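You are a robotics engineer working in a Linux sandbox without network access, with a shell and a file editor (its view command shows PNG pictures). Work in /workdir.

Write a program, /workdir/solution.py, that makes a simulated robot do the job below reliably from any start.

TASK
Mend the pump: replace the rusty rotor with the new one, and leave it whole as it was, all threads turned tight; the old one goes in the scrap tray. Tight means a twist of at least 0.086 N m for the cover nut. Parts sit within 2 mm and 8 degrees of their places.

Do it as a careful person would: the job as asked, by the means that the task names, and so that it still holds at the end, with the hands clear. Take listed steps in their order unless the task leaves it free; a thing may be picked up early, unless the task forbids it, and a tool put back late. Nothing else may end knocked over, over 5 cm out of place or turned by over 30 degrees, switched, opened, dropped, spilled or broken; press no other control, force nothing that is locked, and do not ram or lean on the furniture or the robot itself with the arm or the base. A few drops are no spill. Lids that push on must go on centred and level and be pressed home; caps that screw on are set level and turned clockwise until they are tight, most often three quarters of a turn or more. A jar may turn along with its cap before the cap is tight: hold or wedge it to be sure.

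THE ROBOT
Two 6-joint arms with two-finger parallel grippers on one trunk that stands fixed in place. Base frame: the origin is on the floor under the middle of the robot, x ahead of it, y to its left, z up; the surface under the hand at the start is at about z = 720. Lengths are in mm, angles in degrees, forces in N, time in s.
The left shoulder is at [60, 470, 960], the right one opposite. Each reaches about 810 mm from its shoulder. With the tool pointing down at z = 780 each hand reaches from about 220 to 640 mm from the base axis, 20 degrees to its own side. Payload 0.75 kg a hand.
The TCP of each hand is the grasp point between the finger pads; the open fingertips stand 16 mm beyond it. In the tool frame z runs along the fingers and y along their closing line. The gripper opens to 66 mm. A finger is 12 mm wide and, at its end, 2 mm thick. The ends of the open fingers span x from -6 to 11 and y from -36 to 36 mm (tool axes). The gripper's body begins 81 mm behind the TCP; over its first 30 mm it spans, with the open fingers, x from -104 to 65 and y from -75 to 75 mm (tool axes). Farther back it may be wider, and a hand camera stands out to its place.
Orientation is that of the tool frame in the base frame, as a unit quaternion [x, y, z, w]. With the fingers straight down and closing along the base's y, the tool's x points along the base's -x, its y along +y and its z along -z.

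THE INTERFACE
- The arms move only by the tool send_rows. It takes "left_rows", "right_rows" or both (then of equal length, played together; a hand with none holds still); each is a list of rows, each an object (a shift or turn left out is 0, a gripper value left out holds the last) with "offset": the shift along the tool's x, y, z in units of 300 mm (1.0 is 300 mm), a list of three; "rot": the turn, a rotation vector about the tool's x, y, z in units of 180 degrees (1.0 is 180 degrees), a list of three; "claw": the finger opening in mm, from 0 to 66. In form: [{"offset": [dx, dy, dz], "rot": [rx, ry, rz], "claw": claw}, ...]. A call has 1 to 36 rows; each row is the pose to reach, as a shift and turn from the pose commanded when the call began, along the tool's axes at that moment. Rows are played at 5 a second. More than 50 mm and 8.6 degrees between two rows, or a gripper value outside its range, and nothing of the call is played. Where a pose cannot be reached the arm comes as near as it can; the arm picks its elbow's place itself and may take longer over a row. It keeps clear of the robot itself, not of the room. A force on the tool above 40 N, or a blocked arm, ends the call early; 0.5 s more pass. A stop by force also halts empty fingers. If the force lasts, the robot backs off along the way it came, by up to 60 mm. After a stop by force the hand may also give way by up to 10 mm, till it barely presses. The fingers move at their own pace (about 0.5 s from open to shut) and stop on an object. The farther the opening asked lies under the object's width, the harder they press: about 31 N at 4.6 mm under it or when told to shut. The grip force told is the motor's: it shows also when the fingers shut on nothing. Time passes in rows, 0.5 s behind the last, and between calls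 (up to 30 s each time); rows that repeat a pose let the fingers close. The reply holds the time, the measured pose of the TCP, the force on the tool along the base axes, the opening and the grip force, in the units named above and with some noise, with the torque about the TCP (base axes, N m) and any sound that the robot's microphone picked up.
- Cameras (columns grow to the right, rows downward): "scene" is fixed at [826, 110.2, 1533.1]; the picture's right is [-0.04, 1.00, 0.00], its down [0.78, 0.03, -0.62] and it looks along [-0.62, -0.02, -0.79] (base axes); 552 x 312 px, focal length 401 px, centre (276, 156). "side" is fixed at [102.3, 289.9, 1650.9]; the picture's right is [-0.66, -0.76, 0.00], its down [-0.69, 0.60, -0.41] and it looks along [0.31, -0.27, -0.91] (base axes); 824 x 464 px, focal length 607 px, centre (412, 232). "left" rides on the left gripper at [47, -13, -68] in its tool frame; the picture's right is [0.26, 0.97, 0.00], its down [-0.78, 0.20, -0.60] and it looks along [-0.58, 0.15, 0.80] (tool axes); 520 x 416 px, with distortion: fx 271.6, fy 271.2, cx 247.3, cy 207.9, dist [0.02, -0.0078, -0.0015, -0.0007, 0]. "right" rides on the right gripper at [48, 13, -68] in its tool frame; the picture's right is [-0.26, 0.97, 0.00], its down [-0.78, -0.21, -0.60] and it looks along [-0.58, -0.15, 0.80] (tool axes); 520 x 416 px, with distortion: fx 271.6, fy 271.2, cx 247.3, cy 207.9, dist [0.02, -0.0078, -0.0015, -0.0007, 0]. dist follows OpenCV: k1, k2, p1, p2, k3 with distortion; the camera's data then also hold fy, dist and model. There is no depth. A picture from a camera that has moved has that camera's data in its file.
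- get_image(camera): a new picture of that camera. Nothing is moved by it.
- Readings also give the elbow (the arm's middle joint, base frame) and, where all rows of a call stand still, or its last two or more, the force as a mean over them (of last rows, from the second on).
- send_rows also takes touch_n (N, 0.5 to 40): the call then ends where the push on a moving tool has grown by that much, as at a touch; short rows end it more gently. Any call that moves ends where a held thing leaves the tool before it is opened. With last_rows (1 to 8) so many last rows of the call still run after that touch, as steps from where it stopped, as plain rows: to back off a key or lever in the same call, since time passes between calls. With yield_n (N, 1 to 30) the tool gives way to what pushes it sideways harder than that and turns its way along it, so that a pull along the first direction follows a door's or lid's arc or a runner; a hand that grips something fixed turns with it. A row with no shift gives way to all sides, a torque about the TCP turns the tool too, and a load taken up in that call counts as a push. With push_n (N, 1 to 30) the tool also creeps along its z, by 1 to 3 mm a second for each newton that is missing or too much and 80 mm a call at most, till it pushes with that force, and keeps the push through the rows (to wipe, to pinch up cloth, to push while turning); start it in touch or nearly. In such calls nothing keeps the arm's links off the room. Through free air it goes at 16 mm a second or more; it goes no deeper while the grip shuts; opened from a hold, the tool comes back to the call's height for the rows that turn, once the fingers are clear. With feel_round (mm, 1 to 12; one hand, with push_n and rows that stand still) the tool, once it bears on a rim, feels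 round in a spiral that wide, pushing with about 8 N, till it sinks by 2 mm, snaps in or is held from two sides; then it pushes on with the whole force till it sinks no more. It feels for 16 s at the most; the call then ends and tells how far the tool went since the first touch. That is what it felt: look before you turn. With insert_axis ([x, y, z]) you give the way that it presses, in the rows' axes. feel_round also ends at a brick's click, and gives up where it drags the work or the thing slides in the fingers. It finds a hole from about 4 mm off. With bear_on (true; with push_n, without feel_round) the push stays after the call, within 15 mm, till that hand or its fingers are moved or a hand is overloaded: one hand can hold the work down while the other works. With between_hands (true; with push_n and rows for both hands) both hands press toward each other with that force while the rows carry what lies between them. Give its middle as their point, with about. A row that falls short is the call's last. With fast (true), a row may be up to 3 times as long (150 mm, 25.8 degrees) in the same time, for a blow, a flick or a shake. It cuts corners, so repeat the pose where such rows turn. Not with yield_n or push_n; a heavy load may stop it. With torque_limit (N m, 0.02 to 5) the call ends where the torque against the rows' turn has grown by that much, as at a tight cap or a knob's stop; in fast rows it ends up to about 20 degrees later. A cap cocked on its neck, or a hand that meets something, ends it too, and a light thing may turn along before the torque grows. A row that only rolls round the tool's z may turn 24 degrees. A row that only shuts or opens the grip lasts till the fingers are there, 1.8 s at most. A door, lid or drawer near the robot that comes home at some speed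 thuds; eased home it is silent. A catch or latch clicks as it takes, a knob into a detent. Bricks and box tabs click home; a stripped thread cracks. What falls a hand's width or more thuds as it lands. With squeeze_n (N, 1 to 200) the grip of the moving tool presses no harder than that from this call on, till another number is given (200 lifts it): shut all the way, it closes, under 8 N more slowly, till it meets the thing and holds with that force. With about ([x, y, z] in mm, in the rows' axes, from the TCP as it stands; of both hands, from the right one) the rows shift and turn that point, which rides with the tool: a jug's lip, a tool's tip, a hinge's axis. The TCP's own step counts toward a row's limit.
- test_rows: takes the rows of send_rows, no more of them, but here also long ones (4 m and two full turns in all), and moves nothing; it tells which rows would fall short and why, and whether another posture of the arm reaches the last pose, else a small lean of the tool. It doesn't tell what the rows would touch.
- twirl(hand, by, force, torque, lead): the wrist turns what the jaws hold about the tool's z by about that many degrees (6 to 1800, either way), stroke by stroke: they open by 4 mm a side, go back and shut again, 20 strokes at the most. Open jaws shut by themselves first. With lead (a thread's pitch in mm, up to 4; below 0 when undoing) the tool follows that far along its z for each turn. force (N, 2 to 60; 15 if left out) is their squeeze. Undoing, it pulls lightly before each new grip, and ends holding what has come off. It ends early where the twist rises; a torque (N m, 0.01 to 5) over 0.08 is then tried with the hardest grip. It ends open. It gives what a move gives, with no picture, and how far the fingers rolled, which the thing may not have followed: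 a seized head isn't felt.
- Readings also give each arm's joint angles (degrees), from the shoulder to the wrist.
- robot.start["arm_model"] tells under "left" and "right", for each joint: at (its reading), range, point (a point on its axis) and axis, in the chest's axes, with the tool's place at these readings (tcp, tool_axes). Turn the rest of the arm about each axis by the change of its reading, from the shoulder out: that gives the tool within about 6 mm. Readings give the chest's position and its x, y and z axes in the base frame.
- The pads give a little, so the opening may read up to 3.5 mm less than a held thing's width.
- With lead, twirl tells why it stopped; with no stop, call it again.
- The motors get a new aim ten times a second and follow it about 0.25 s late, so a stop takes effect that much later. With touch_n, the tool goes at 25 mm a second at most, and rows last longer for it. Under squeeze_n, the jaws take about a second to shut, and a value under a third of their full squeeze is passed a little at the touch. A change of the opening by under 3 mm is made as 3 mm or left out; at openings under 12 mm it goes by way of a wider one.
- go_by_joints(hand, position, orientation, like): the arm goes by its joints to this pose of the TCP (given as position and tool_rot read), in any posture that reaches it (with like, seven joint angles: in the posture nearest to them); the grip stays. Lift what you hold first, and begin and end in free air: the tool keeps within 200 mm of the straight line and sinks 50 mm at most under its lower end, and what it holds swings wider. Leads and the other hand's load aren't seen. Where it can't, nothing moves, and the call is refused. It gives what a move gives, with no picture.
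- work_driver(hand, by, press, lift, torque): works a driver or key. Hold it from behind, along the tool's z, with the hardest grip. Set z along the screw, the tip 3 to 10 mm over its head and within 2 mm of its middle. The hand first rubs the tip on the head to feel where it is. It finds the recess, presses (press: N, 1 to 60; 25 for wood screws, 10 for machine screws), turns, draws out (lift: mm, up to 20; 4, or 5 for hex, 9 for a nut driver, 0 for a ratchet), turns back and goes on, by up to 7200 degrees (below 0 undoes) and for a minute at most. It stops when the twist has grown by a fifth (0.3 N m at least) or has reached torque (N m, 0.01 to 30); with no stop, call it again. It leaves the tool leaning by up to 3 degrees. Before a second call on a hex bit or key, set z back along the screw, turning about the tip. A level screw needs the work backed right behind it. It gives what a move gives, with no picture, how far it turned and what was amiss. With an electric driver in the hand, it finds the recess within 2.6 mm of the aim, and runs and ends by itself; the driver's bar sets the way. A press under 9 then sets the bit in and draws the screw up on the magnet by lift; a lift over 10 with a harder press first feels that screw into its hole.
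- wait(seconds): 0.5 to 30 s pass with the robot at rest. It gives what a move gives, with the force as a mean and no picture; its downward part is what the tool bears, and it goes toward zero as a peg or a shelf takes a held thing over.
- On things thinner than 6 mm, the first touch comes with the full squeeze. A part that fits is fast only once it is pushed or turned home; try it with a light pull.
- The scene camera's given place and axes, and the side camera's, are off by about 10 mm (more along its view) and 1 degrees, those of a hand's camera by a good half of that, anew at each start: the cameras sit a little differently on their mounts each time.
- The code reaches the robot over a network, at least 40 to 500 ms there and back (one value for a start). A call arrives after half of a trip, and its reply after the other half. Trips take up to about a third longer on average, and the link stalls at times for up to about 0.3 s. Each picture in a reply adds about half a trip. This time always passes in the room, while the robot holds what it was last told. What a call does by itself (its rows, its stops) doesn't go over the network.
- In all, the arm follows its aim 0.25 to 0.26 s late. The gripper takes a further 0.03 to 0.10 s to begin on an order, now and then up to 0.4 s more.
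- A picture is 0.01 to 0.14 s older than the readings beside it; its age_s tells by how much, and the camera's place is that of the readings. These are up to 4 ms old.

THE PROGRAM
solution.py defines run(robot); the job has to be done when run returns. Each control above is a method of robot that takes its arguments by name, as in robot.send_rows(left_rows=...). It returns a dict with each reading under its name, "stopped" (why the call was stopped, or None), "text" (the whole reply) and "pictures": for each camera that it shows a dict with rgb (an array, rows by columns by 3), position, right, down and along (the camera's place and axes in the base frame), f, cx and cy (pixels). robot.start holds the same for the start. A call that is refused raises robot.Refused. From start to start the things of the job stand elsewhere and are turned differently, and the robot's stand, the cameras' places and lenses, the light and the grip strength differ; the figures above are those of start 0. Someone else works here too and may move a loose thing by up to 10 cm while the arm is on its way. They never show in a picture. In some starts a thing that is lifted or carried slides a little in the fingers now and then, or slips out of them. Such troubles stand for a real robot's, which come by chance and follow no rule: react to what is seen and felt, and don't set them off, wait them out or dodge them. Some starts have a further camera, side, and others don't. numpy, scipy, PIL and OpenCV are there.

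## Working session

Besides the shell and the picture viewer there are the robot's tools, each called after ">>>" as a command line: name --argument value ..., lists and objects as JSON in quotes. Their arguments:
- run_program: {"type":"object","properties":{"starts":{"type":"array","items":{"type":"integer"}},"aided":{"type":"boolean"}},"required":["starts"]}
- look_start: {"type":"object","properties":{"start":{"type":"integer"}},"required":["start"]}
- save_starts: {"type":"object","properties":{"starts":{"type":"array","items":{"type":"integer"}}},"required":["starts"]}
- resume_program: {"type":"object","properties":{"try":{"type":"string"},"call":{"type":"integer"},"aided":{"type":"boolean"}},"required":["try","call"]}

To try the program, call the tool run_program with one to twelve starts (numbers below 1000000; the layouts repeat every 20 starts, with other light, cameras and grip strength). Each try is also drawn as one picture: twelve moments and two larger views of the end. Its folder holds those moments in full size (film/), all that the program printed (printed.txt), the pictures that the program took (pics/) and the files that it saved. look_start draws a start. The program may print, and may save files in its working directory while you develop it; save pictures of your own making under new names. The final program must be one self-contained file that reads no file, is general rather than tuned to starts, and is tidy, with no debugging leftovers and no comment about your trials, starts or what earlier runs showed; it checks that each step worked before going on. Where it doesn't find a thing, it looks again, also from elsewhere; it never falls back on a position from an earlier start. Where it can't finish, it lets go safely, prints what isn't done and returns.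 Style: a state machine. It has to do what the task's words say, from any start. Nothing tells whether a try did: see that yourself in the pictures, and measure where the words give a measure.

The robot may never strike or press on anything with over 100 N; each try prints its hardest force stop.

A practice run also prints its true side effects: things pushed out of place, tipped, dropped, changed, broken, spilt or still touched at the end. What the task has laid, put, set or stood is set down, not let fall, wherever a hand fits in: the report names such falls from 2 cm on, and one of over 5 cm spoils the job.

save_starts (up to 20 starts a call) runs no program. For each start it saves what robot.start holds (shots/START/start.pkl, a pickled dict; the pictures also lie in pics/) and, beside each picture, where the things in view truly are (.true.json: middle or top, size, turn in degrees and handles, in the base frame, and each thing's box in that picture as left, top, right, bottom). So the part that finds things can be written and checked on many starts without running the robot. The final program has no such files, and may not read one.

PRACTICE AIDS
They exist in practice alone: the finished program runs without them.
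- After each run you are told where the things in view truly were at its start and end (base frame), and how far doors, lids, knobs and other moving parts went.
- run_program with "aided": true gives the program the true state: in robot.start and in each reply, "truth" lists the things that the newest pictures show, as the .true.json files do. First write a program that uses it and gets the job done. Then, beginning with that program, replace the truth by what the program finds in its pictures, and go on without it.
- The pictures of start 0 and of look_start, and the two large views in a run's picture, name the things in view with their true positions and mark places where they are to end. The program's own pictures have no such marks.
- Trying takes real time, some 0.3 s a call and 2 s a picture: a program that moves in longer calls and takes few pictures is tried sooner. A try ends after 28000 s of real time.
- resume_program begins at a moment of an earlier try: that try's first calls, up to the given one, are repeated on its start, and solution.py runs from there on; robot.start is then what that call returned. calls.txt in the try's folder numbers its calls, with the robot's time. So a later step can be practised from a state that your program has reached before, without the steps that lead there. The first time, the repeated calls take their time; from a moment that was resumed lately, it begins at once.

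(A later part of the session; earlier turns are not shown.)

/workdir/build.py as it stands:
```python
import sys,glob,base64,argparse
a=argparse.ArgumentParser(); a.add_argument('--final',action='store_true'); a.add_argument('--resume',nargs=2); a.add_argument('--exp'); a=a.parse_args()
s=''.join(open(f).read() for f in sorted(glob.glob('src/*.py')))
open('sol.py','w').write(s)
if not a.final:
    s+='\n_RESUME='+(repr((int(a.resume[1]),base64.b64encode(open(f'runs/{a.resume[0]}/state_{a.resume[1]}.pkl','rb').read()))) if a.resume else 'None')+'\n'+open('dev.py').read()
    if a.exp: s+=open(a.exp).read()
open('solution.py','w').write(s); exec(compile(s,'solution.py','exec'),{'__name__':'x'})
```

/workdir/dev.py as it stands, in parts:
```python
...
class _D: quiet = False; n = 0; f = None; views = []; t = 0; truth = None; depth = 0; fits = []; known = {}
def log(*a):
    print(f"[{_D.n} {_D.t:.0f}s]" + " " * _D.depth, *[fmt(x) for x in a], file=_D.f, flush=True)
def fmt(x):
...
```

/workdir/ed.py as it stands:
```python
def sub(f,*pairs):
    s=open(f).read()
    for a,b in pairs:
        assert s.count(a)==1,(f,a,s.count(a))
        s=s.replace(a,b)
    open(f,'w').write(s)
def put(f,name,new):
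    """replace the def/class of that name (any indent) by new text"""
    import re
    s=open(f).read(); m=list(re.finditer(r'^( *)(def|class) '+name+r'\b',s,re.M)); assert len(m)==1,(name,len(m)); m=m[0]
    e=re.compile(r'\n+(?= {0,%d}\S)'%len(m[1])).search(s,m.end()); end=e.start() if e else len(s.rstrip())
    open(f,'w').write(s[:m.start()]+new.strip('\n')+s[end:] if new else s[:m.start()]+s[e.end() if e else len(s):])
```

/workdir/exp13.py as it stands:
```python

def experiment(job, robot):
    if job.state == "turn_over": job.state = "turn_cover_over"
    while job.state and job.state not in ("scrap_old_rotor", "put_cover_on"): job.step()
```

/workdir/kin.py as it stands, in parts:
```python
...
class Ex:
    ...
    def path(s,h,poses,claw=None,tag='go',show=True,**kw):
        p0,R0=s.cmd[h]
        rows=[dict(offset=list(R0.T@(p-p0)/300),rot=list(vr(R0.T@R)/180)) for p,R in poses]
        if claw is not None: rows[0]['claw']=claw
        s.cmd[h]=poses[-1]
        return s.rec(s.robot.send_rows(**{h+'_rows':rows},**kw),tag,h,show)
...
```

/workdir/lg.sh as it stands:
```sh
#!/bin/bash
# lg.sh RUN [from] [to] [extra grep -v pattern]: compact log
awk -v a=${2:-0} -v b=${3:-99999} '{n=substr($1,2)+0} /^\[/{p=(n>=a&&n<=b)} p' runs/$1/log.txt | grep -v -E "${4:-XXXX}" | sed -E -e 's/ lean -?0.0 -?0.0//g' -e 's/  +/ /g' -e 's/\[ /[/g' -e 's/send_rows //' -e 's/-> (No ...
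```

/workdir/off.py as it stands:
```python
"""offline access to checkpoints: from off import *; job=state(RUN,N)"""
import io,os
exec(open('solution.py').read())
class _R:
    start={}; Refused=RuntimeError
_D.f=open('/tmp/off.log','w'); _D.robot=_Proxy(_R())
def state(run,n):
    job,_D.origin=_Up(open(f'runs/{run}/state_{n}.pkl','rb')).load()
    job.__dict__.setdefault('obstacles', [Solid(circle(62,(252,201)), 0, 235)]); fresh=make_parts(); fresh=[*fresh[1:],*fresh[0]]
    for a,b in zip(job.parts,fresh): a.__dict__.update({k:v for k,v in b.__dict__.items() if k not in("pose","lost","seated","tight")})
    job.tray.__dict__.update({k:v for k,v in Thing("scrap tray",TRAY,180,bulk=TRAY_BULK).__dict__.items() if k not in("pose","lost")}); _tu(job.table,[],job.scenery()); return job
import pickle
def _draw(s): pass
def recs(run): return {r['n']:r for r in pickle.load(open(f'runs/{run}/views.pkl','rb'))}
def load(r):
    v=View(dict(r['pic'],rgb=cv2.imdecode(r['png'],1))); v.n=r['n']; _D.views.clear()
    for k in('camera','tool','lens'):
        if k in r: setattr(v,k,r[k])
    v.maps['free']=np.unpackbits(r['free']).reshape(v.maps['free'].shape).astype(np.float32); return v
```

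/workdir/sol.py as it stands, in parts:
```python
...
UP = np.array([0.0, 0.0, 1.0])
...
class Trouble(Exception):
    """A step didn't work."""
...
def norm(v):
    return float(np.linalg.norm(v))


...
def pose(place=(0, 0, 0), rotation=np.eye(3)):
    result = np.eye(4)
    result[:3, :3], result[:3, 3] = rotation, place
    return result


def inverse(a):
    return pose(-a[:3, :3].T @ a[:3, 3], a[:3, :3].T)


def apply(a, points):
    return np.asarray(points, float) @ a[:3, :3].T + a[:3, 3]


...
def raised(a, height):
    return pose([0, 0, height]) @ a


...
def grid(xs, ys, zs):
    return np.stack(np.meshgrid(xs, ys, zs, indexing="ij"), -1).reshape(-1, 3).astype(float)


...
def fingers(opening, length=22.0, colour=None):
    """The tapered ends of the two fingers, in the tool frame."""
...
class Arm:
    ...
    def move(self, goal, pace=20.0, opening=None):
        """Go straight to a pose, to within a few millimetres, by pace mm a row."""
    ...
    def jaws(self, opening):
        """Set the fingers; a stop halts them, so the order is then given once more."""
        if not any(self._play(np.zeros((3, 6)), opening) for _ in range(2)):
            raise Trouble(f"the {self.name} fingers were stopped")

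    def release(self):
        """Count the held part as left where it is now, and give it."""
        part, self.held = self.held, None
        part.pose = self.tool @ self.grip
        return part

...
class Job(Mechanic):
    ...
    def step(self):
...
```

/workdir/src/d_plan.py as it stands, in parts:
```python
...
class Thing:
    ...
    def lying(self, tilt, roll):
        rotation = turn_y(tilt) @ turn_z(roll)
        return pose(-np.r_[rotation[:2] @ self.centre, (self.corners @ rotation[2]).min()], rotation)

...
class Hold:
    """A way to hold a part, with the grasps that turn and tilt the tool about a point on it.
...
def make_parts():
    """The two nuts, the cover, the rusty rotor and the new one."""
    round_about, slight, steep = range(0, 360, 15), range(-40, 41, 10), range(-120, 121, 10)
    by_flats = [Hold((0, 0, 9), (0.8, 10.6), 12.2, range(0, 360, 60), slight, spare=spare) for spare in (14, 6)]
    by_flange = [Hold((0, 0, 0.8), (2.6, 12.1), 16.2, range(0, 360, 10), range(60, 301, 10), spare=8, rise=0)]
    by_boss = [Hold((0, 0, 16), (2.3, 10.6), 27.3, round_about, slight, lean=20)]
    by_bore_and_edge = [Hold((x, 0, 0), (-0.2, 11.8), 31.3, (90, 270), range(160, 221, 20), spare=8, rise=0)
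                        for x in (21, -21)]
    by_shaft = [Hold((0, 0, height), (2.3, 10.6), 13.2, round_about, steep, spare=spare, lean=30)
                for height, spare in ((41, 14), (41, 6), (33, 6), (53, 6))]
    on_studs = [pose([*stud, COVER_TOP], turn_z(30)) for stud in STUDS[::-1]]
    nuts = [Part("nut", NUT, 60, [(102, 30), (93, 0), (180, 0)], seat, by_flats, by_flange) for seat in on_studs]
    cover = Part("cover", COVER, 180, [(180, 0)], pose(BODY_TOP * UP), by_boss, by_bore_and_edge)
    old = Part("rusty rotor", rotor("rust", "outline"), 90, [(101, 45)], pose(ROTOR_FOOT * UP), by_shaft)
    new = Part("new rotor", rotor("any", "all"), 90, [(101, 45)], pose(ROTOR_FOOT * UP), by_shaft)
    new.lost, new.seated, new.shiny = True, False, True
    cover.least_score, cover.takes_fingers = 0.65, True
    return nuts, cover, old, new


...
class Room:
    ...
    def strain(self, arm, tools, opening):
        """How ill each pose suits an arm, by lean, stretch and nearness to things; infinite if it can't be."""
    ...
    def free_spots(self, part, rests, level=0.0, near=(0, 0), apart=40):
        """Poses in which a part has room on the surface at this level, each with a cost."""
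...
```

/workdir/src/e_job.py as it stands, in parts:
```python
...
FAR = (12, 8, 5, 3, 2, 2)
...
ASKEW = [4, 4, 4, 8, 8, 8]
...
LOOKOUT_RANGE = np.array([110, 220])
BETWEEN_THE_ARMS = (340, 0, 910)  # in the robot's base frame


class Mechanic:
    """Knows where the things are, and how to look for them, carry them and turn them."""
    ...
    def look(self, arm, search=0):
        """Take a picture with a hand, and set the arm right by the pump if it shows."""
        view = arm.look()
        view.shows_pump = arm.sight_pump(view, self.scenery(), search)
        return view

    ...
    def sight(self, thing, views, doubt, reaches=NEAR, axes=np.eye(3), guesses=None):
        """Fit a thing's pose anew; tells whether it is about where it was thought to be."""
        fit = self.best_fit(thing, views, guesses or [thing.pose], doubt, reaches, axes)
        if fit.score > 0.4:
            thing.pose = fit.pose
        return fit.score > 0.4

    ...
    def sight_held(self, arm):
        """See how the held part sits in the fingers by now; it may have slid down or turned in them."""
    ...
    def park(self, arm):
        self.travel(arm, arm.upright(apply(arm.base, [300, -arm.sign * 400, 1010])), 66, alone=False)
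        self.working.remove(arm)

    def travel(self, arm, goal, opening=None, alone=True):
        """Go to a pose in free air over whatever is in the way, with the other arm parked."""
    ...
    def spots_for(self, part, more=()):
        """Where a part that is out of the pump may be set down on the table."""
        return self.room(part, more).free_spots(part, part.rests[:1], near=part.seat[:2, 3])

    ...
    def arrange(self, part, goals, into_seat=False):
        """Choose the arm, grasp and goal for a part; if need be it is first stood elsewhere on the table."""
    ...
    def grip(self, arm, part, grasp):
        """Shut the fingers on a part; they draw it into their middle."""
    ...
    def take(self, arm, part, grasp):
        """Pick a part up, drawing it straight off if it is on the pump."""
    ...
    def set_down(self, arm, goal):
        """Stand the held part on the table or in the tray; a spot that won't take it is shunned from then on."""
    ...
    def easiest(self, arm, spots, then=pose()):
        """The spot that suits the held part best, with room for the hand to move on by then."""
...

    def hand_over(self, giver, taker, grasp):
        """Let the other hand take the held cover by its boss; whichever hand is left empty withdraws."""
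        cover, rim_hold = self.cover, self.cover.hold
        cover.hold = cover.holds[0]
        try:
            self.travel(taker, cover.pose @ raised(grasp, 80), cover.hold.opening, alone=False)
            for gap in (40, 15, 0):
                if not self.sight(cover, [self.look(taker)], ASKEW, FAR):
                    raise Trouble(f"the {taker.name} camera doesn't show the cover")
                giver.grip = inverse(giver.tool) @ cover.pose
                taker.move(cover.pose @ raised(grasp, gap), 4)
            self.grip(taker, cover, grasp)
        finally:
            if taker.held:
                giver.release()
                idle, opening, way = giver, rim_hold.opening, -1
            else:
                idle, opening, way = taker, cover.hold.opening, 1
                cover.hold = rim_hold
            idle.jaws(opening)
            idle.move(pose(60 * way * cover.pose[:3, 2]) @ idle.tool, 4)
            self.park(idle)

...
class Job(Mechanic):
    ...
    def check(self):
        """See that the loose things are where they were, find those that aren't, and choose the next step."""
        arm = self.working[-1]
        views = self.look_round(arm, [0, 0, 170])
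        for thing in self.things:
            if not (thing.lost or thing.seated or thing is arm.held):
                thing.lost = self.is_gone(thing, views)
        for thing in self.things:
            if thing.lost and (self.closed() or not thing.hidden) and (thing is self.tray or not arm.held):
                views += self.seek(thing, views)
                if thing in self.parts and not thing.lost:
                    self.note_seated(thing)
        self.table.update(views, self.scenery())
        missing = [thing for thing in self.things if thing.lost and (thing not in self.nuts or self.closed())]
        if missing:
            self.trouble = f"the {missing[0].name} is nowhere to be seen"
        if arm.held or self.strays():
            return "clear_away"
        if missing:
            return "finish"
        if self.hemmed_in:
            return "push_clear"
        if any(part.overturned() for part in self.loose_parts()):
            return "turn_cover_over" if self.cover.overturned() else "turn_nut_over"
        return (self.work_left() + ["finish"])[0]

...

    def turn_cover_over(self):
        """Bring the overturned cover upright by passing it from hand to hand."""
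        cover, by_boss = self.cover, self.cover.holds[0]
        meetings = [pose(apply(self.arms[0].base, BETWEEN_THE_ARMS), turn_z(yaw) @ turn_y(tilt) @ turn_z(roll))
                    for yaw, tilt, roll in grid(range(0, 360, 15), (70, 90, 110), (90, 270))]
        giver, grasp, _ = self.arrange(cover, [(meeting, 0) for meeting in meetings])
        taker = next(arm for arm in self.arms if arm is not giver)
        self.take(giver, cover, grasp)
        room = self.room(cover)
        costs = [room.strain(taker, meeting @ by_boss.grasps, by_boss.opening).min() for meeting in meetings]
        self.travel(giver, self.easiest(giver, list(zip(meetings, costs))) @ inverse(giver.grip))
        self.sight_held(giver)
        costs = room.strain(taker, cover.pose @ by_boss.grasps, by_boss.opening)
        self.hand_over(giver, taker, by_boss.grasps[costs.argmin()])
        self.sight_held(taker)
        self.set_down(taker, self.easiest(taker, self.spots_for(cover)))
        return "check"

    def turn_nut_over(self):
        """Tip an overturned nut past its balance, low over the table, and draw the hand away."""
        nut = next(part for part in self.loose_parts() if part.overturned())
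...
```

```bash
cd /workdir && python - <<'E'
from ed import sub, put
sub('src/d_plan.py',
 ('''    by_bore_and_edge = [Hold((x, 0, 0), (-0.2, 11.8), 31.3, (90, 270), range(160, 221, 20), spare=8, rise=0)
                        for x in (21, -21)]
''','''    by_bore_and_edge = [Hold((x, 0, 0), pad, 31.3, (90, 270), [tilt], spare=8, rise=0) for tilt, pad in
                        ((220, (-0.2, 11.5)), (180, (2.55, 11.8)), (150, (4.6, 13))) for x in (21, -21)]
'''))
sub('src/e_job.py',
 ('''BETWEEN_THE_ARMS = (340, 0, 910)  # in the robot's base frame
''','''BACKED_OFF = pose([0, 0, -70])
'''))
put('src/e_job.py','hand_over','''    def hand_over(self, giver, taker, grasp):
        """Let the other hand take the held cover by its boss; whichever hand is left empty withdraws."""
        cover, rim_hold = self.cover, self.cover.hold
        cover.hold = cover.holds[0]
        try:
            self.travel(taker, cover.pose @ grasp @ BACKED_OFF, cover.hold.opening, alone=False)
            for gap in (35, 15, 0):
                if not self.sight(cover, [self.look(taker)], ASKEW, FAR):
                    raise Trouble(f"the {taker.name} camera doesn't show the cover")
                giver.grip = inverse(giver.tool) @ cover.pose
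                taker.move(cover.pose @ grasp @ pose(-gap * UP), 4)
            self.grip(taker, cover, grasp)
            giver.release()
        finally:
            idle, opening = (giver, rim_hold.opening) if taker.held else (taker, cover.hold.opening)
            cover.hold = cover.hold if taker.held else rim_hold
            idle.jaws(opening)
            idle.move(idle.tool @ BACKED_OFF, 4)
            self.park(idle)
''')
put('src/e_job.py','turn_cover_over','''    def turn_cover_over(self):
        """Bring the overturned cover upright by passing it from hand to hand, as low as can be."""
        def taker_costs(place):
            tools = place @ by_boss.grasps
            return sum(room.strain(taker, tools @ change, by_boss.opening) / 2 for change in (pose(), BACKED_OFF))

        cover, by_boss, room = self.cover, self.cover.holds[0], self.room(self.cover)
        on_end = [raised(cover.lying(tilt, roll), z) for tilt, roll, z in grid((70, 90, 110), (90, 270), (15, 60, 120))]
        spots = [(spot, cost + spot[2, 3] / 15) for spot, cost in room.free_spots(cover, on_end, apart=70)]
        giver, grasp, _ = self.arrange(cover, spots)
        taker = next(arm for arm in self.arms if arm is not giver)
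        self.take(giver, cover, grasp)
        spots = [(spot, cost + taker_costs(spot).min()) for spot, cost in spots if giver.sign * spot[1, 2] > 0.5]
        self.travel(giver, self.easiest(giver, spots, BACKED_OFF) @ inverse(giver.grip))
        self.sight_held(giver)
        self.hand_over(giver, taker, by_boss.grasps[taker_costs(cover.pose).argmin()])
        self.sight_held(taker)
        self.set_down(taker, self.easiest(taker, self.spots_for(cover)))
        return "check"
''')
E
python build.py && python lint.py && cat > t9.py <<'E'
exec(open('off.py').read())
import time
job=state('045_start164',364)
cover=job.cover
# finger corners within the bore, for each rim hold
for hold in cover.rim_holds[::2]:
    g=hold.grasps[0]
    for f in fingers(hold.opening,22):
        c=apply(g,f.corners)
        if abs(c[:,0].mean())>15: continue
        pts=np.vstack([a+(b-a)*np.linspace(0,1,200)[:,None] for a in c for b in c]); pts=pts[pts[:,2]>0]
        print(hold.point, 'depth %.1f'%pts[:,2].max(),'y',pts[:,1].min().round(1),pts[:,1].max().round(1),'x',pts[:,0].min().round(1),pts[:,0].max().round(1),'r %.1f'%np.linalg.norm(pts[:,:2],axis=1).max())
for run,n in (('045_start164',364),('040_start150',279),('044_start159',None),('044_start167',None),('044_start158',None),('044_start163',None)):
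    import glob
    if n is None or not os.path.exists(f'runs/{run}/state_{n}.pkl'):
        n=int([l for l in open(f'runs/{run}/log.txt') if 'STATE take_cover_off' in l][0].split()[0][1:])
    job=state(run,n); cover=job.cover; by_boss=cover.holds[0]; room=job.room(cover); t0=time.time()
    on_end = [raised(cover.lying(tilt, roll), z) for tilt, roll, z in grid((70, 90, 110), (90, 270), (15, 60, 120))]
    spots0 = [(spot, cost + spot[2, 3] / 15) for spot, cost in room.free_spots(cover, on_end, apart=70)]
    print(run,len(spots0),'%.1fs'%(time.time()-t0))
    for giver in job.arms:
        taker=[a for a in job.arms if a is not giver][0]
        def taker_costs(place):
            tools = place @ by_boss.grasps
            return sum(room.strain(taker, tools @ change, by_boss.opening) / 2 for change in (pose(), BACKED_OFF))
        t0=time.time()
        spots = [(spot, cost + taker_costs(spot).min()) for spot, cost in spots0 if giver.sign * spot[1, 2] > 0.5]
        for hold in cover.rim_holds[::2]:
            cover.hold=hold; giver.held=cover; giver.grip=inverse(hold.grasps[0])
            try: m=Mechanic.easiest(job,giver,spots,BACKED_OFF); print('  ',giver.name,fmt(m),fmt(m@hold.grasps[0]),fmt(m@by_boss.grasps[taker_costs(m).argmin()]),'%.1fs'%(time.time()-t0))
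            except Trouble as e: print('  ',giver.name,e)
            giver.held=None
E
python t9.py
```

```text
unknown attrs ['start', 'send_rows', 'Refused', 'go_by_joints', 'get_image']
unused defs []
unused attrs []
long []
[21.  0.  0.] depth 4.4 y -6.1 6.4 x -3.8 1.4 r 7.1
[21.  0.  0.] depth 3.8 y -6.0 6.0 x -1.9 1.4 r 6.3
[21.  0.  0.] depth 3.9 y -5.2 4.8 x -2.5 1.4 r 5.4
045_start164 1458 2.7s
   right <-21.0 -144.0 74.0 yaw -0 lean 0.0 90.0> <0.0 -152.9 81.2 yaw 90 lean -0.0 -50.0 v> <-21.0 -119.3 82.6 yaw -90 lean -0.0 50.0 v> 1.4s
   right <51.0 -116.3 118.2 yaw -180 lean -0.0 -70.0 v> <72.0 -126.5 124.6 yaw 90 lean -0.0 -70.0 v> <53.2 -90.2 117.5 yaw -61 lean 9.6 68.8 v> 1.4s
   right <105.0 -62.3 73.2 yaw 0 lean -0.0 -70.0 v> <84.0 -74.2 80.2 yaw -90 lean -0.0 -40.0 v> <105.0 -36.1 72.8 yaw -90 lean -0.0 70.0 v> 1.4s
   left <69.0 -93.0 74.0 yaw 180 lean -0.0 -90.0> <48.0 -84.1 81.2 yaw -90 lean 0.0 50.0 v> <69.0 -120.6 79.1 yaw -90 lean 0.0 -50.0 v> 1.4s
   left <105.0 -57.7 118.2 yaw -180 lean 0.0 70.0 v> <126.0 -45.8 119.8 yaw 90 lean 0.0 70.0 v> <105.0 -83.9 117.8 yaw 90 lean -0.0 -70.0 v> 1.4s
   left <69.0 -93.0 74.0 yaw -0 lean -0.0 -90.0> <90.0 -79.4 76.5 yaw 90 lean 0.0 60.0 v> <69.0 -120.6 79.1 yaw -90 lean 0.0 -50.0 v> 1.4s
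040_start150 1476 2.7s
   right <-48.0 -144.0 74.0 yaw -0 lean 0.0 90.0> <-27.0 -152.9 81.2 yaw 90 lean -0.0 -50.0 v> <-45.8 -119.3 82.3 yaw -73 lean 9.6 50.0 v> 1.5s
   right <-48.0 -143.3 118.2 yaw -180 lean -0.0 -70.0 v> <-27.0 -153.5 124.6 yaw 90 lean -0.0 -70.0 v> <-45.8 -117.2 117.5 yaw -61 lean 9.6 68.8 v> 1.5s
   right <105.0 -63.0 74.0 yaw 180 lean 0.0 90.0> <84.0 -76.6 76.5 yaw -90 lean -0.0 -60.0 v> <105.0 -35.4 79.1 yaw 90 lean -0.0 50.0 v> 1.5s
   left <105.0 -48.0 74.0 yaw 180 lean -0.0 -90.0> <84.0 -39.1 81.2 yaw -90 lean 0.0 50.0 v> <105.0 -75.6 79.1 yaw -90 lean 0.0 -50.0 v> 1.5s
   left <96.0 -48.7 118.2 yaw -180 lean 0.0 70.0 v> <117.0 -36.8 119.8 yaw 90 lean 0.0 70.0 v> <96.0 -76.4 113.5 yaw -90 lean -0.0 -70.0 v> 1.5s
   left <33.0 -93.0 74.0 yaw -0 lean -0.0 -90.0> <54.0 -79.4 76.5 yaw 90 lean 0.0 60.0 v> <33.0 -120.6 79.1 yaw -90 lean 0.0 -50.0 v> 1.5s
044_start159 2190 2.6s
   right <-120.0 -8.3 73.2 yaw -180 lean -0.0 -70.0 v> <-99.0 -14.2 83.0 yaw 90 lean -0.0 -30.0 v> <-120.0 19.4 68.5 yaw 90 lean -0.0 70.0 v> 2.3s
   right <-120.0 -8.3 73.2 yaw -180 lean -0.0 -70.0 v> <-99.0 -18.5 79.6 yaw 90 lean -0.0 -70.0 v> <-120.0 19.4 68.5 yaw 90 lean -0.0 70.0 v> 2.3s
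   right <-120.0 -9.0 74.0 yaw 180 lean 0.0 90.0> <-141.0 -22.6 76.5 yaw -90 lean -0.0 -60.0 v> <-120.0 18.6 79.1 yaw 90 lean -0.0 50.0 v> 2.3s
   left <-120.0 15.0 74.0 yaw 180 lean -0.0 -90.0> <-141.0 23.9 81.2 yaw -90 lean 0.0 50.0 v> <-120.0 -12.6 79.1 yaw -90 lean 0.0 -50.0 v> 2.0s
   left <-120.0 14.3 73.2 yaw -180 lean 0.0 70.0 v> <-99.0 26.2 74.8 yaw 90 lean 0.0 70.0 v> <-117.8 -11.8 72.5 yaw 61 lean 9.6 -68.8 v> 2.0s
   left <-120.0 15.0 74.0 yaw -0 lean -0.0 -90.0> <-99.0 28.6 76.5 yaw 90 lean 0.0 60.0 v> <-120.0 -12.6 79.1 yaw -90 lean 0.0 -50.0 v> 2.0s
044_start167 2130 2.6s
   right <-84.0 -135.0 74.0 yaw -0 lean 0.0 90.0> <-63.0 -143.9 81.2 yaw 90 lean -0.0 -50.0 v> <-84.0 -107.4 79.1 yaw 90 lean -0.0 50.0 v> 2.1s
   right <-84.0 -134.3 118.2 yaw -180 lean -0.0 -70.0 v> <-63.0 -144.5 124.6 yaw 90 lean -0.0 -70.0 v> <-84.0 -106.6 113.5 yaw 90 lean -0.0 70.0 v> 2.1s
   right <60.5 -149.5 74.0 yaw 135 lean 45.0 45.0> <36.1 -144.2 76.5 yaw -135 lean -37.8 -37.8 v> <74.9 -129.0 81.4 yaw -166 lean 18.3 50.3 v> 2.2s
   left <23.5 -141.5 74.0 yaw 135 lean -45.0 -45.0> <15.0 -120.3 81.2 yaw -135 lean 32.8 32.8 v> <4.5 -157.4 82.3 yaw 62 lean -41.2 -25.1 v> 2.0s
   left <-111.0 23.3 118.2 yaw -180 lean 0.0 70.0 v> <-90.0 35.2 119.8 yaw 90 lean 0.0 70.0 v> <-108.8 -2.8 117.5 yaw 61 lean 9.6 -68.8 v> 2.0s
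   left <-111.0 15.0 74.0 yaw -0 lean -0.0 -90.0> <-90.0 28.6 76.5 yaw 90 lean 0.0 60.0 v> <-106.7 -9.7 81.4 yaw 59 lean 18.7 -50.0 v> 2.0s
044_start158 1908 2.6s
   right <-111.0 -9.0 74.0 yaw -0 lean 0.0 90.0> <-90.0 -17.9 81.2 yaw 90 lean -0.0 -50.0 v> <-108.5 18.6 78.4 yaw 121 lean 18.7 50.0 v> 1.8s
   right <-111.0 9.7 118.2 yaw -180 lean -0.0 -70.0 v> <-90.0 -0.5 124.6 yaw 90 lean -0.0 -70.0 v> <-108.8 35.8 117.5 yaw -61 lean 9.6 68.8 v> 1.8s
   right <105.0 45.0 74.0 yaw 180 lean 0.0 90.0> <84.0 31.4 76.5 yaw -90 lean -0.0 -60.0 v> <103.7 72.6 78.9 yaw 73 lean -9.6 50.0 v> 1.8s
   left <-57.0 -183.7 70.5 yaw 180 lean -0.0 -70.0> <-78.0 -172.8 74.2 yaw -90 lean 0.0 70.0 v> <-57.0 -204.0 87.0 yaw 90 lean 0.0 -30.0 v> 1.9s
   left <105.0 59.3 73.2 yaw 0 lean 0.0 70.0 v> <84.0 69.5 79.6 yaw -90 lean 0.0 70.0 v> <105.0 33.1 72.8 yaw 90 lean 0.0 -70.0 v> 1.9s
   left <-102.0 -111.0 74.0 yaw -0 lean -0.0 -90.0> <-81.0 -97.4 76.5 yaw 90 lean 0.0 60.0 v> <-97.7 -135.7 81.4 yaw 59 lean 18.7 -50.0 v> 1.9s
044_start163 2184 2.7s
   right <-120.0 -8.3 70.5 yaw -0 lean 0.0 70.0> <-99.0 -19.2 74.2 yaw 90 lean -0.0 -70.0 v> <-120.0 12.0 87.0 yaw -90 lean -0.0 30.0 v> 2.1s
   right <-120.0 -8.3 73.2 yaw -180 lean -0.0 -70.0 v> <-99.0 -18.5 79.6 yaw 90 lean -0.0 -70.0 v> <-120.0 19.4 68.5 yaw 90 lean -0.0 70.0 v> 2.1s
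   right <-120.0 -9.0 74.0 yaw 180 lean 0.0 90.0> <-141.0 -22.6 76.5 yaw -90 lean -0.0 -60.0 v> <-120.0 18.6 79.1 yaw 90 lean -0.0 50.0 v> 2.1s
   left <-120.0 14.3 73.2 yaw 0 lean 0.0 70.0 v> <-141.0 20.2 83.0 yaw -90 lean 0.0 30.0 v> <-120.0 -13.4 68.5 yaw -90 lean -0.0 -70.0 v> 2.1s
   left <-120.0 14.3 73.2 yaw -180 lean 0.0 70.0 v> <-99.0 26.2 74.8 yaw 90 lean 0.0 70.0 v> <-120.0 -13.4 68.5 yaw -90 lean -0.0 -70.0 v> 2.1s
   left <-120.0 14.3 73.2 yaw -180 lean 0.0 70.0 v> <-99.0 26.2 80.2 yaw 90 lean 0.0 40.0 v> <-120.0 -13.4 68.5 yaw -90 lean -0.0 -70.0 v> 2.1s
```

```bash
cd /workdir && python build.py --resume 044_start164 322 --exp exp13.py
```

```text
(no output)
```

>>> resume_program --try "044_start164" --call 322 --aided true

```text
start 164: the program ran to its end; ended at 708 s after 62 calls; force stops 0; side effects: none; picture: runs/049_start164/film.png
truly, at the start (base frame, mm): rotor middle [414.0, -134.0, 751.0], turned 167.0 degrees; pump cover middle [320.0, 20.0, 786.0], turned -90.0 degrees; cover nut middle [320.0, 68.0, 788.0], turned -90.0 degrees; cover nut middle [320.0, -28.0, 788.0], turned -90.0 degrees; rusty rotor middle [320.0, 20.0, 781.0], turned -90.0 degrees; scrap top [320.0, 168.0, 724.0], turned 177.0 degrees; kitchen roll middle [570.0, 220.0, 835.0], turned 90.0 degrees; rotor rest middle [393.0, -193.0, 731.0], turned -74.0 degrees; scrap tray middle [320.0, 168.0, 735.0], turned 177.0 degrees; leaflet middle [584.0, -62.0, 853.0], turned -90.0 degrees; folded blue shorts middle [279.0, -462.0, 744.0], turned -89.0 degrees; folded blue shorts middle [283.0, -458.0, 728.0], turned -91.0 degrees; oil can middle [770.0, 220.0, 813.0], turned 160.0 degrees
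truly, at the end (base frame, mm): outer rotor ring middle [320.0, 23.0, 767.0], turned -90.0 degrees; rotor middle [414.0, -134.0, 751.0], turned 167.0 degrees; pump cover middle [301.0, -195.0, 732.0], turned -90.0 degrees; cover nut middle [416.0, 76.0, 725.0], turned 14.0 degrees; cover nut middle [416.0, 123.0, 725.0], turned -31.0 degrees; rusty rotor middle [320.0, 20.0, 781.0], turned -90.0 degrees; scrap top [320.0, 168.0, 724.0], turned 177.0 degrees; scrap tray middle [320.0, 168.0, 735.0], turned 177.0 degrees; rotor rest middle [393.0, -193.0, 731.0], turned -74.0 degrees; folded blue shorts middle [279.0, -462.0, 744.0], turned -89.0 degrees; leaflet middle [584.0, -62.0, 853.0], turned -90.0 degrees; folded blue shorts middle [283.0, -458.0, 728.0], turned -91.0 degrees; kitchen roll middle [570.0, 220.0, 835.0], turned 90.0 degrees; wooden stool middle [698.0, -508.0, 930.0], turned 90.0 degrees
```

```bash
cd /workdir && W=170 ./lg.sh 049_start164 322 420 "posefit|  fit|merit|sight_loose|correct| \. |route|arrange|travel|sight cover|sight_held|is_gone"
```

```text
[322 0s] === STATE turn_cover_over
[323 595s] roll right -105.14 at <-68.4 -74.9 167.5 yaw 94 lean -0.3 -0.1 v> press -1.84
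[324 597s] move right <-50.8 -87.1 97.7 yaw 50 v> 20 None at <-51.2 -85.8 98.1 yaw 50 lean -0.1 -0.2 v> press 0.03
[325 599s] move right <-50.8 -87.1 67.6 yaw 50 v> 20 39.30 at <-50.9 -85.3 67.9 yaw 50 lean 0.2 0.2 v> press -0.32
[326 599s] TRUTH outer rotor ring [0. 3. 47.] y-90.0 t0; rotor [94. -154. 31.] y167.0 t0; pump cover [-69. -75. 12.] y-130.0 t180; cover nut [96. 56. 5.] y14.0 t0; cover 
[326 599s] sight cover [view326] [4 4 0.10 0.10 0.10 8] [12 8 5 3 2 2] guesses=[<-68.5 -75.6 24.0 yaw 140 v> <-68.5 -75.6 24.0 yaw 155 v> <-68.5 -75.6 24.0 yaw 125 v> <-6
[327 602s] move right <-51.1 -87.4 47.7 yaw 50 v> 3 at <-50.8 -86.3 48.2 yaw 50 lean 0.1 0.1 v> press -0.20
[328 602s] sight cover [view328] [4 4 0.10 0.10 0.10 8] [6 4 2 2] guesses=[<-68.8 -75.9 24.0 yaw 140 v> <-68.8 -75.9 24.0 yaw 155 v> <-68.8 -75.9 24.0 yaw 125 v> <-68.8 -
[329 604s] move right <-51.4 -87.4 35.9 yaw 50 v> 3 at <-51.4 -86.4 36.2 yaw 50 lean 0.2 0.0 v> press -0.16
[330 604s] sight cover [view330] [4 4 0.10 0.10 0.10 8] -> True
[330 604s] reach_for right cover <21.0 -2.5 -11.8 yaw 90> -> None
[331 606s] settle right <-51.8 -87.5 36.0 yaw 50 v> 0.80 1.40 at <-51.4 -87.2 34.9 yaw 50 v> press -0.78
[332 612s] grip right cover <21.0 -2.5 -11.8 yaw 90> -> None
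[333 615s] move right <-51.3 -87.5 54.8 yaw 50 lean 0.1 0.1 v> 3 at <-51.3 -88.1 51.9 yaw 50 lean 0.2 0.4 v> press -2.56
[334 615s] TRUTH pump cover [-68. -77. 29.] y-130.0 t180
[334 615s] sight cover [view334] [0.70 0.30 2.50 0.50 4 1.50] [12 8 5 3 2 2] array(3, 3) [<-68.8 -76.7 41.5 yaw 140 lean -0.1 0.2 v> <-68.8 -76.7 41.5 yaw 148 lean -0.1 0
[334 615s] take right cover <21.0 -2.5 -11.8 yaw 90> -> None
[334 615s] easiest right [[<-38.0 -149.0 70.5 yaw 135 lean 41.6 41.6> 11.09] [<-38.0 -221.0 70.5 yaw 135 lean 41.6 41.6> 13.08] [<-83.0 -95.0 70.5 yaw 135 lean 41.6 41.6>
[335 620s] move right <-50.9 -88.0 156.0 yaw 50 lean 0.1 0.3 v> 12 None at <-50.5 -87.9 154.1 yaw 50 lean 0.2 0.5 v> press -2.46
[336 622s] roll right 114.88 at <-50.4 -87.7 155.9 yaw 164 lean 0.1 0.4 v> press -2.25
[337 626s] move right <71.6 -125.2 156.0 yaw 90 lean 0.2 -70.0 v> 12 None at <71.2 -125.6 154.4 yaw 91 lean 0.2 -69.6 v> press 0.04
[338 628s] move right <71.6 -125.2 124.3 yaw 90 lean 0.2 -70.0 v> 12 None at <71.3 -125.3 122.4 yaw 91 lean 0.4 -69.4 v> press 0.00
[339 628s] TRUTH pump cover [53. -104. 113.] y-87.0 t110
[339 628s] sight cover [view339] [0.70 0.30 2.50 0.50 4 1.50] [12 8 5 3 2 2] array(3, 3) [<50.7 -116.6 116.1 yaw -180 lean 0.2 -69.3 v> <50.7 -116.6 109.1 yaw -180 lean 0
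[340 631s] roll left -92.46 at <16.3 391.2 294.9 yaw -92 lean -1.0 -0.0 v> press -1.08
[341 636s] move left <63.9 -25.2 136.6 yaw -60 lean 9.2 69.9 v> 20 41.30 at <66.7 -23.9 132.1 yaw -60 lean 9.0 69.5 v> press -0.55
[342 636s] sight cover [view342] [4 4 4 8 8 8] [12 8 5 3 2 2] -> True
[343 640s] move left <62.7 -56.5 129.8 yaw -65 lean 9.2 66.4 v> 4 at <64.3 -54.5 123.1 yaw -65 lean 9.0 66.1 v> press -0.68
[344 640s] TRUTH pump cover [54. -104. 113.] y-87.0 t110
[344 640s] sight cover [view344] [4 4 4 8 8 8] [12 8 5 3 2 2] -> True
[345 642s] move left <59.5 -74.6 122.6 yaw -65 lean 9.4 66.4 v> 4 at <62.2 -72.4 117.4 yaw -65 lean 9.2 66.2 v> press -0.56
[346 642s] sight cover [view346] [4 4 4 8 8 8] [12 8 5 3 2 2] -> True
[347 645s] move left <57.1 -88.2 117.2 yaw -65 lean 9.0 66.7 v> 4 at <60.0 -86.7 113.3 yaw -65 lean 8.9 66.4 v> press -0.55
[350 649s] settle left <57.1 -88.2 117.2 yaw -65 lean 9.0 66.7 v> 0.80 1.40 at <57.4 -88.7 117.8 yaw -64 lean 9.0 66.7 v> press -3.01
[351 651s] grip left cover <2.2 -8.3 24.7 yaw -75 lean 9.6 -38.4 v> -> None
[353 657s] move right <73.2 -189.5 146.8 yaw 91 lean 0.1 -69.8 v> 4 at <75.2 -188.5 147.6 yaw 93 lean 0.1 -69.8 v> press -2.20
[354 658s] move right <75.2 -188.5 191.2 yaw 93 lean 0.1 -69.8 v> 20 None at <75.3 -188.2 192.1 yaw 94 lean 0.1 -69.5 v> press -1.92
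[355 661s] roll right -115.72 at <76.0 -188.2 193.8 yaw -9 lean -0.0 -69.5 v> press -1.68
[356 664s] move right <14.8 -409.1 290.0 yaw 0 v> 20 66 at <14.6 -409.1 291.0 yaw -0 lean -0.2 -0.1 v> press -1.42
[356 664s] park right -> None
[356 664s] hand_over right left <2.2 -8.3 24.7 yaw -75 lean 9.6 -38.4 v> -> None
[357 664s] TRUTH pump cover [53. -103. 116.] y-87.0 t110
[357 664s] sight cover [view357] [0.70 0.30 2.50 0.50 4 1.50] [12 8 5 3 2 2] array(3, 3) [<55.4 -114.2 116.6 yaw -180 lean -0.0 -72.4 v> <55.4 -114.2 109.6 yaw -180 lean 
[357 664s] easiest left [[<-39.0 -177.0 0.0 yaw 0> 2.70] [<-75.0 -123.0 0.0 yaw 0> 3.11] [<-75.0 -195.0 0.0 yaw 0> 3.57] [<-21.0 -213.0 0.0 yaw 0> 3.62] [<-3.0 -150.0 0.0
[358 667s] move left <57.6 -88.5 131.5 yaw -64 lean 8.9 66.7 v> 12 None at <57.0 -87.8 126.3 yaw -65 lean 9.0 66.1 v> press -2.99
[359 670s] roll left 237.79 at <58.1 -86.9 127.0 yaw 164 lean 8.9 66.2 v> press -2.90
[360 674s] move left <-23.5 -202.9 131.5 yaw 105 lean -9.9 39.9 v> 12 None at <-20.9 -201.2 125.1 yaw 106 lean -9.9 39.6 v> press -0.51
[361 676s] move left <-23.5 -202.9 57.2 yaw 105 lean -9.9 39.9 v> 12 None at <-21.8 -199.8 50.6 yaw 106 lean -9.7 39.1 v> press -0.57
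[362 676s] TRUTH pump cover [-20. -211. 39.] y-90.0 t1
[362 676s] sight cover [view362] [0.70 0.30 2.50 0.50 4 1.50] [12 8 5 3 2 2] array(3, 3) [<-19.5 -209.5 27.2 yaw -180 lean 0.5 -0.8> <-19.5 -209.5 20.2 yaw -180 lean 0.5 
[363 679s] move left <-23.4 -203.0 35.4 yaw 105 lean -9.9 40.2 v> 4 at <-22.1 -201.1 27.8 yaw 105 lean -9.8 39.7 v> press -0.86
[364 679s] TRUTH pump cover [-20. -212. 16.] y-90.0 t0
[364 679s] sight cover [view364] [0.70 0.30 2.50 0.50 4 1.50] [12 8 5 3 2 2] array(3, 3) [<-19.8 -210.9 2.3 yaw -180 lean 0.3 -0.5> <-19.8 -210.9 -4.7 yaw -180 lean 0.3 -
[365 681s] move left <-23.4 -203.0 28.4 yaw 105 lean -9.8 40.2 v> 2 at <-22.4 -202.1 28.3 yaw 106 lean -9.7 40.1 v> press -0.61
[370 688s] lower left <-23.4 -203.0 15.4 yaw 105 lean -9.8 40.2 v> across=3 at <-21.9 -204.6 23.8 yaw 105 lean -9.9 40.5 v> press 0.35
[371 688s] TRUTH pump cover [-20. -216. 12.] y-90.0 t0
[371 688s] sight cover [view371] [0.70 0.30 2.50 0.50 4 1.50] [12 8 5 3 2 2] array(3, 3) [<-19.5 -214.8 -1.6 yaw -180 lean -0.2 0.3> <-19.5 -214.8 -8.6 yaw -180 lean -0.2
[371 688s] touch_down left <-21.0 -213.0 0.0 yaw 180> -> None
[372 690s] relax left 0.50 at <-21.7 -204.5 23.9 yaw 105 lean -9.6 40.5 v> press -0.77
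[374 694s] move left <-19.9 -204.3 50.6 yaw 105 lean -10.1 40.4 v> 4 at <-18.3 -204.9 49.9 yaw 105 lean -10.1 40.6 v> press -3.13
[374 694s] let_go left -> None
[375 694s] TRUTH pump cover [-19. -215. 12.] y-90.0 t0
[375 694s] sight cover [view375] [4 4 0.10 0.10 0.10 8] [6 4 2 2] guesses=[<-19.4 -214.4 0.0 yaw 180> <-19.4 -214.4 0.0 yaw 165> <-19.4 -214.4 0.0 yaw -165> <-19.4 -214.4
[375 694s] set_down left <-21.0 -213.0 0.0 yaw 180> -> None
[375 694s] turn_cover_over -> check
[375 694s] === STATE check
[376 696s] move left <-18.3 -204.9 102.2 yaw 105 lean -10.1 40.6 v> 20 None at <-17.9 -204.9 100.7 yaw 106 lean -9.7 40.4 v> press -3.22
[377 700s] move left <0.0 0.0 170.0 yaw 76 v> 20 66 at <1.8 0.1 166.6 yaw 77 lean 0.2 -0.0 v> press -2.79
[379 702s] roll left -90 at <2.0 2.5 167.2 yaw -13 lean 0.4 -0.4 v> press -2.71
[381 705s] roll left -90 at <2.4 1.7 167.9 yaw -103 lean 0.3 -0.2 v> press -2.65
[383 707s] roll left -90 at <2.3 1.6 168.5 yaw 167 lean 0.3 -0.1 v> press -2.58
[384 707s] look_round left [0 0 170] -> [view378 view380 view382 view384]
[384 707s] check -> scrap_old_rotor
[384 707s] END real 147.09 cpu 13.11
```

```bash
cd /workdir && mkdir -p bak/v11 && cp src/*.py bak/v11/ && cat > exp14.py <<'E'

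def _flip(job, k):
    cover = job.cover
    spots = job.room(cover).free_spots(cover, [raised(cover.lying(110, roll), z) for roll in (90, 270) for z in (8, 40)], apart=60)
    rng = np.random.default_rng(k + _D.n)
    spots = [(s, c + 3 * rng.random()) for s, c in spots]
    arm, grasp, goal = job.arrange(cover, spots)
    job.take(arm, cover, grasp); job.travel(arm, goal @ inverse(arm.grip))
    arm.release().lost = True; arm.jaws(60); arm.move(arm.tool @ BACKED_OFF, 45)
def experiment(job, robot):
    while job.state and job.state != "scrap_old_rotor": job.step()
    done = 0
    for k in range(5):
        if not job.state or done >= 3: break
        log("FLIP", k)
        try: _flip(job, k)
        except Trouble as e: print("flip:", e)
        job.state = "recover"; job.setbacks.clear(); seen = []
        while job.state and job.state != "scrap_old_rotor":
            if job.state not in ("check", "recover"): seen.append(job.state)
            job.step()
        t = _D.known["pump cover"]; done += "turn_cover_over" in seen
        print(k, seen, np.array(t["centre"]) - _D.origin, t["tilt"])
E
python build.py --exp exp14.py
```

```text
(no output)
```

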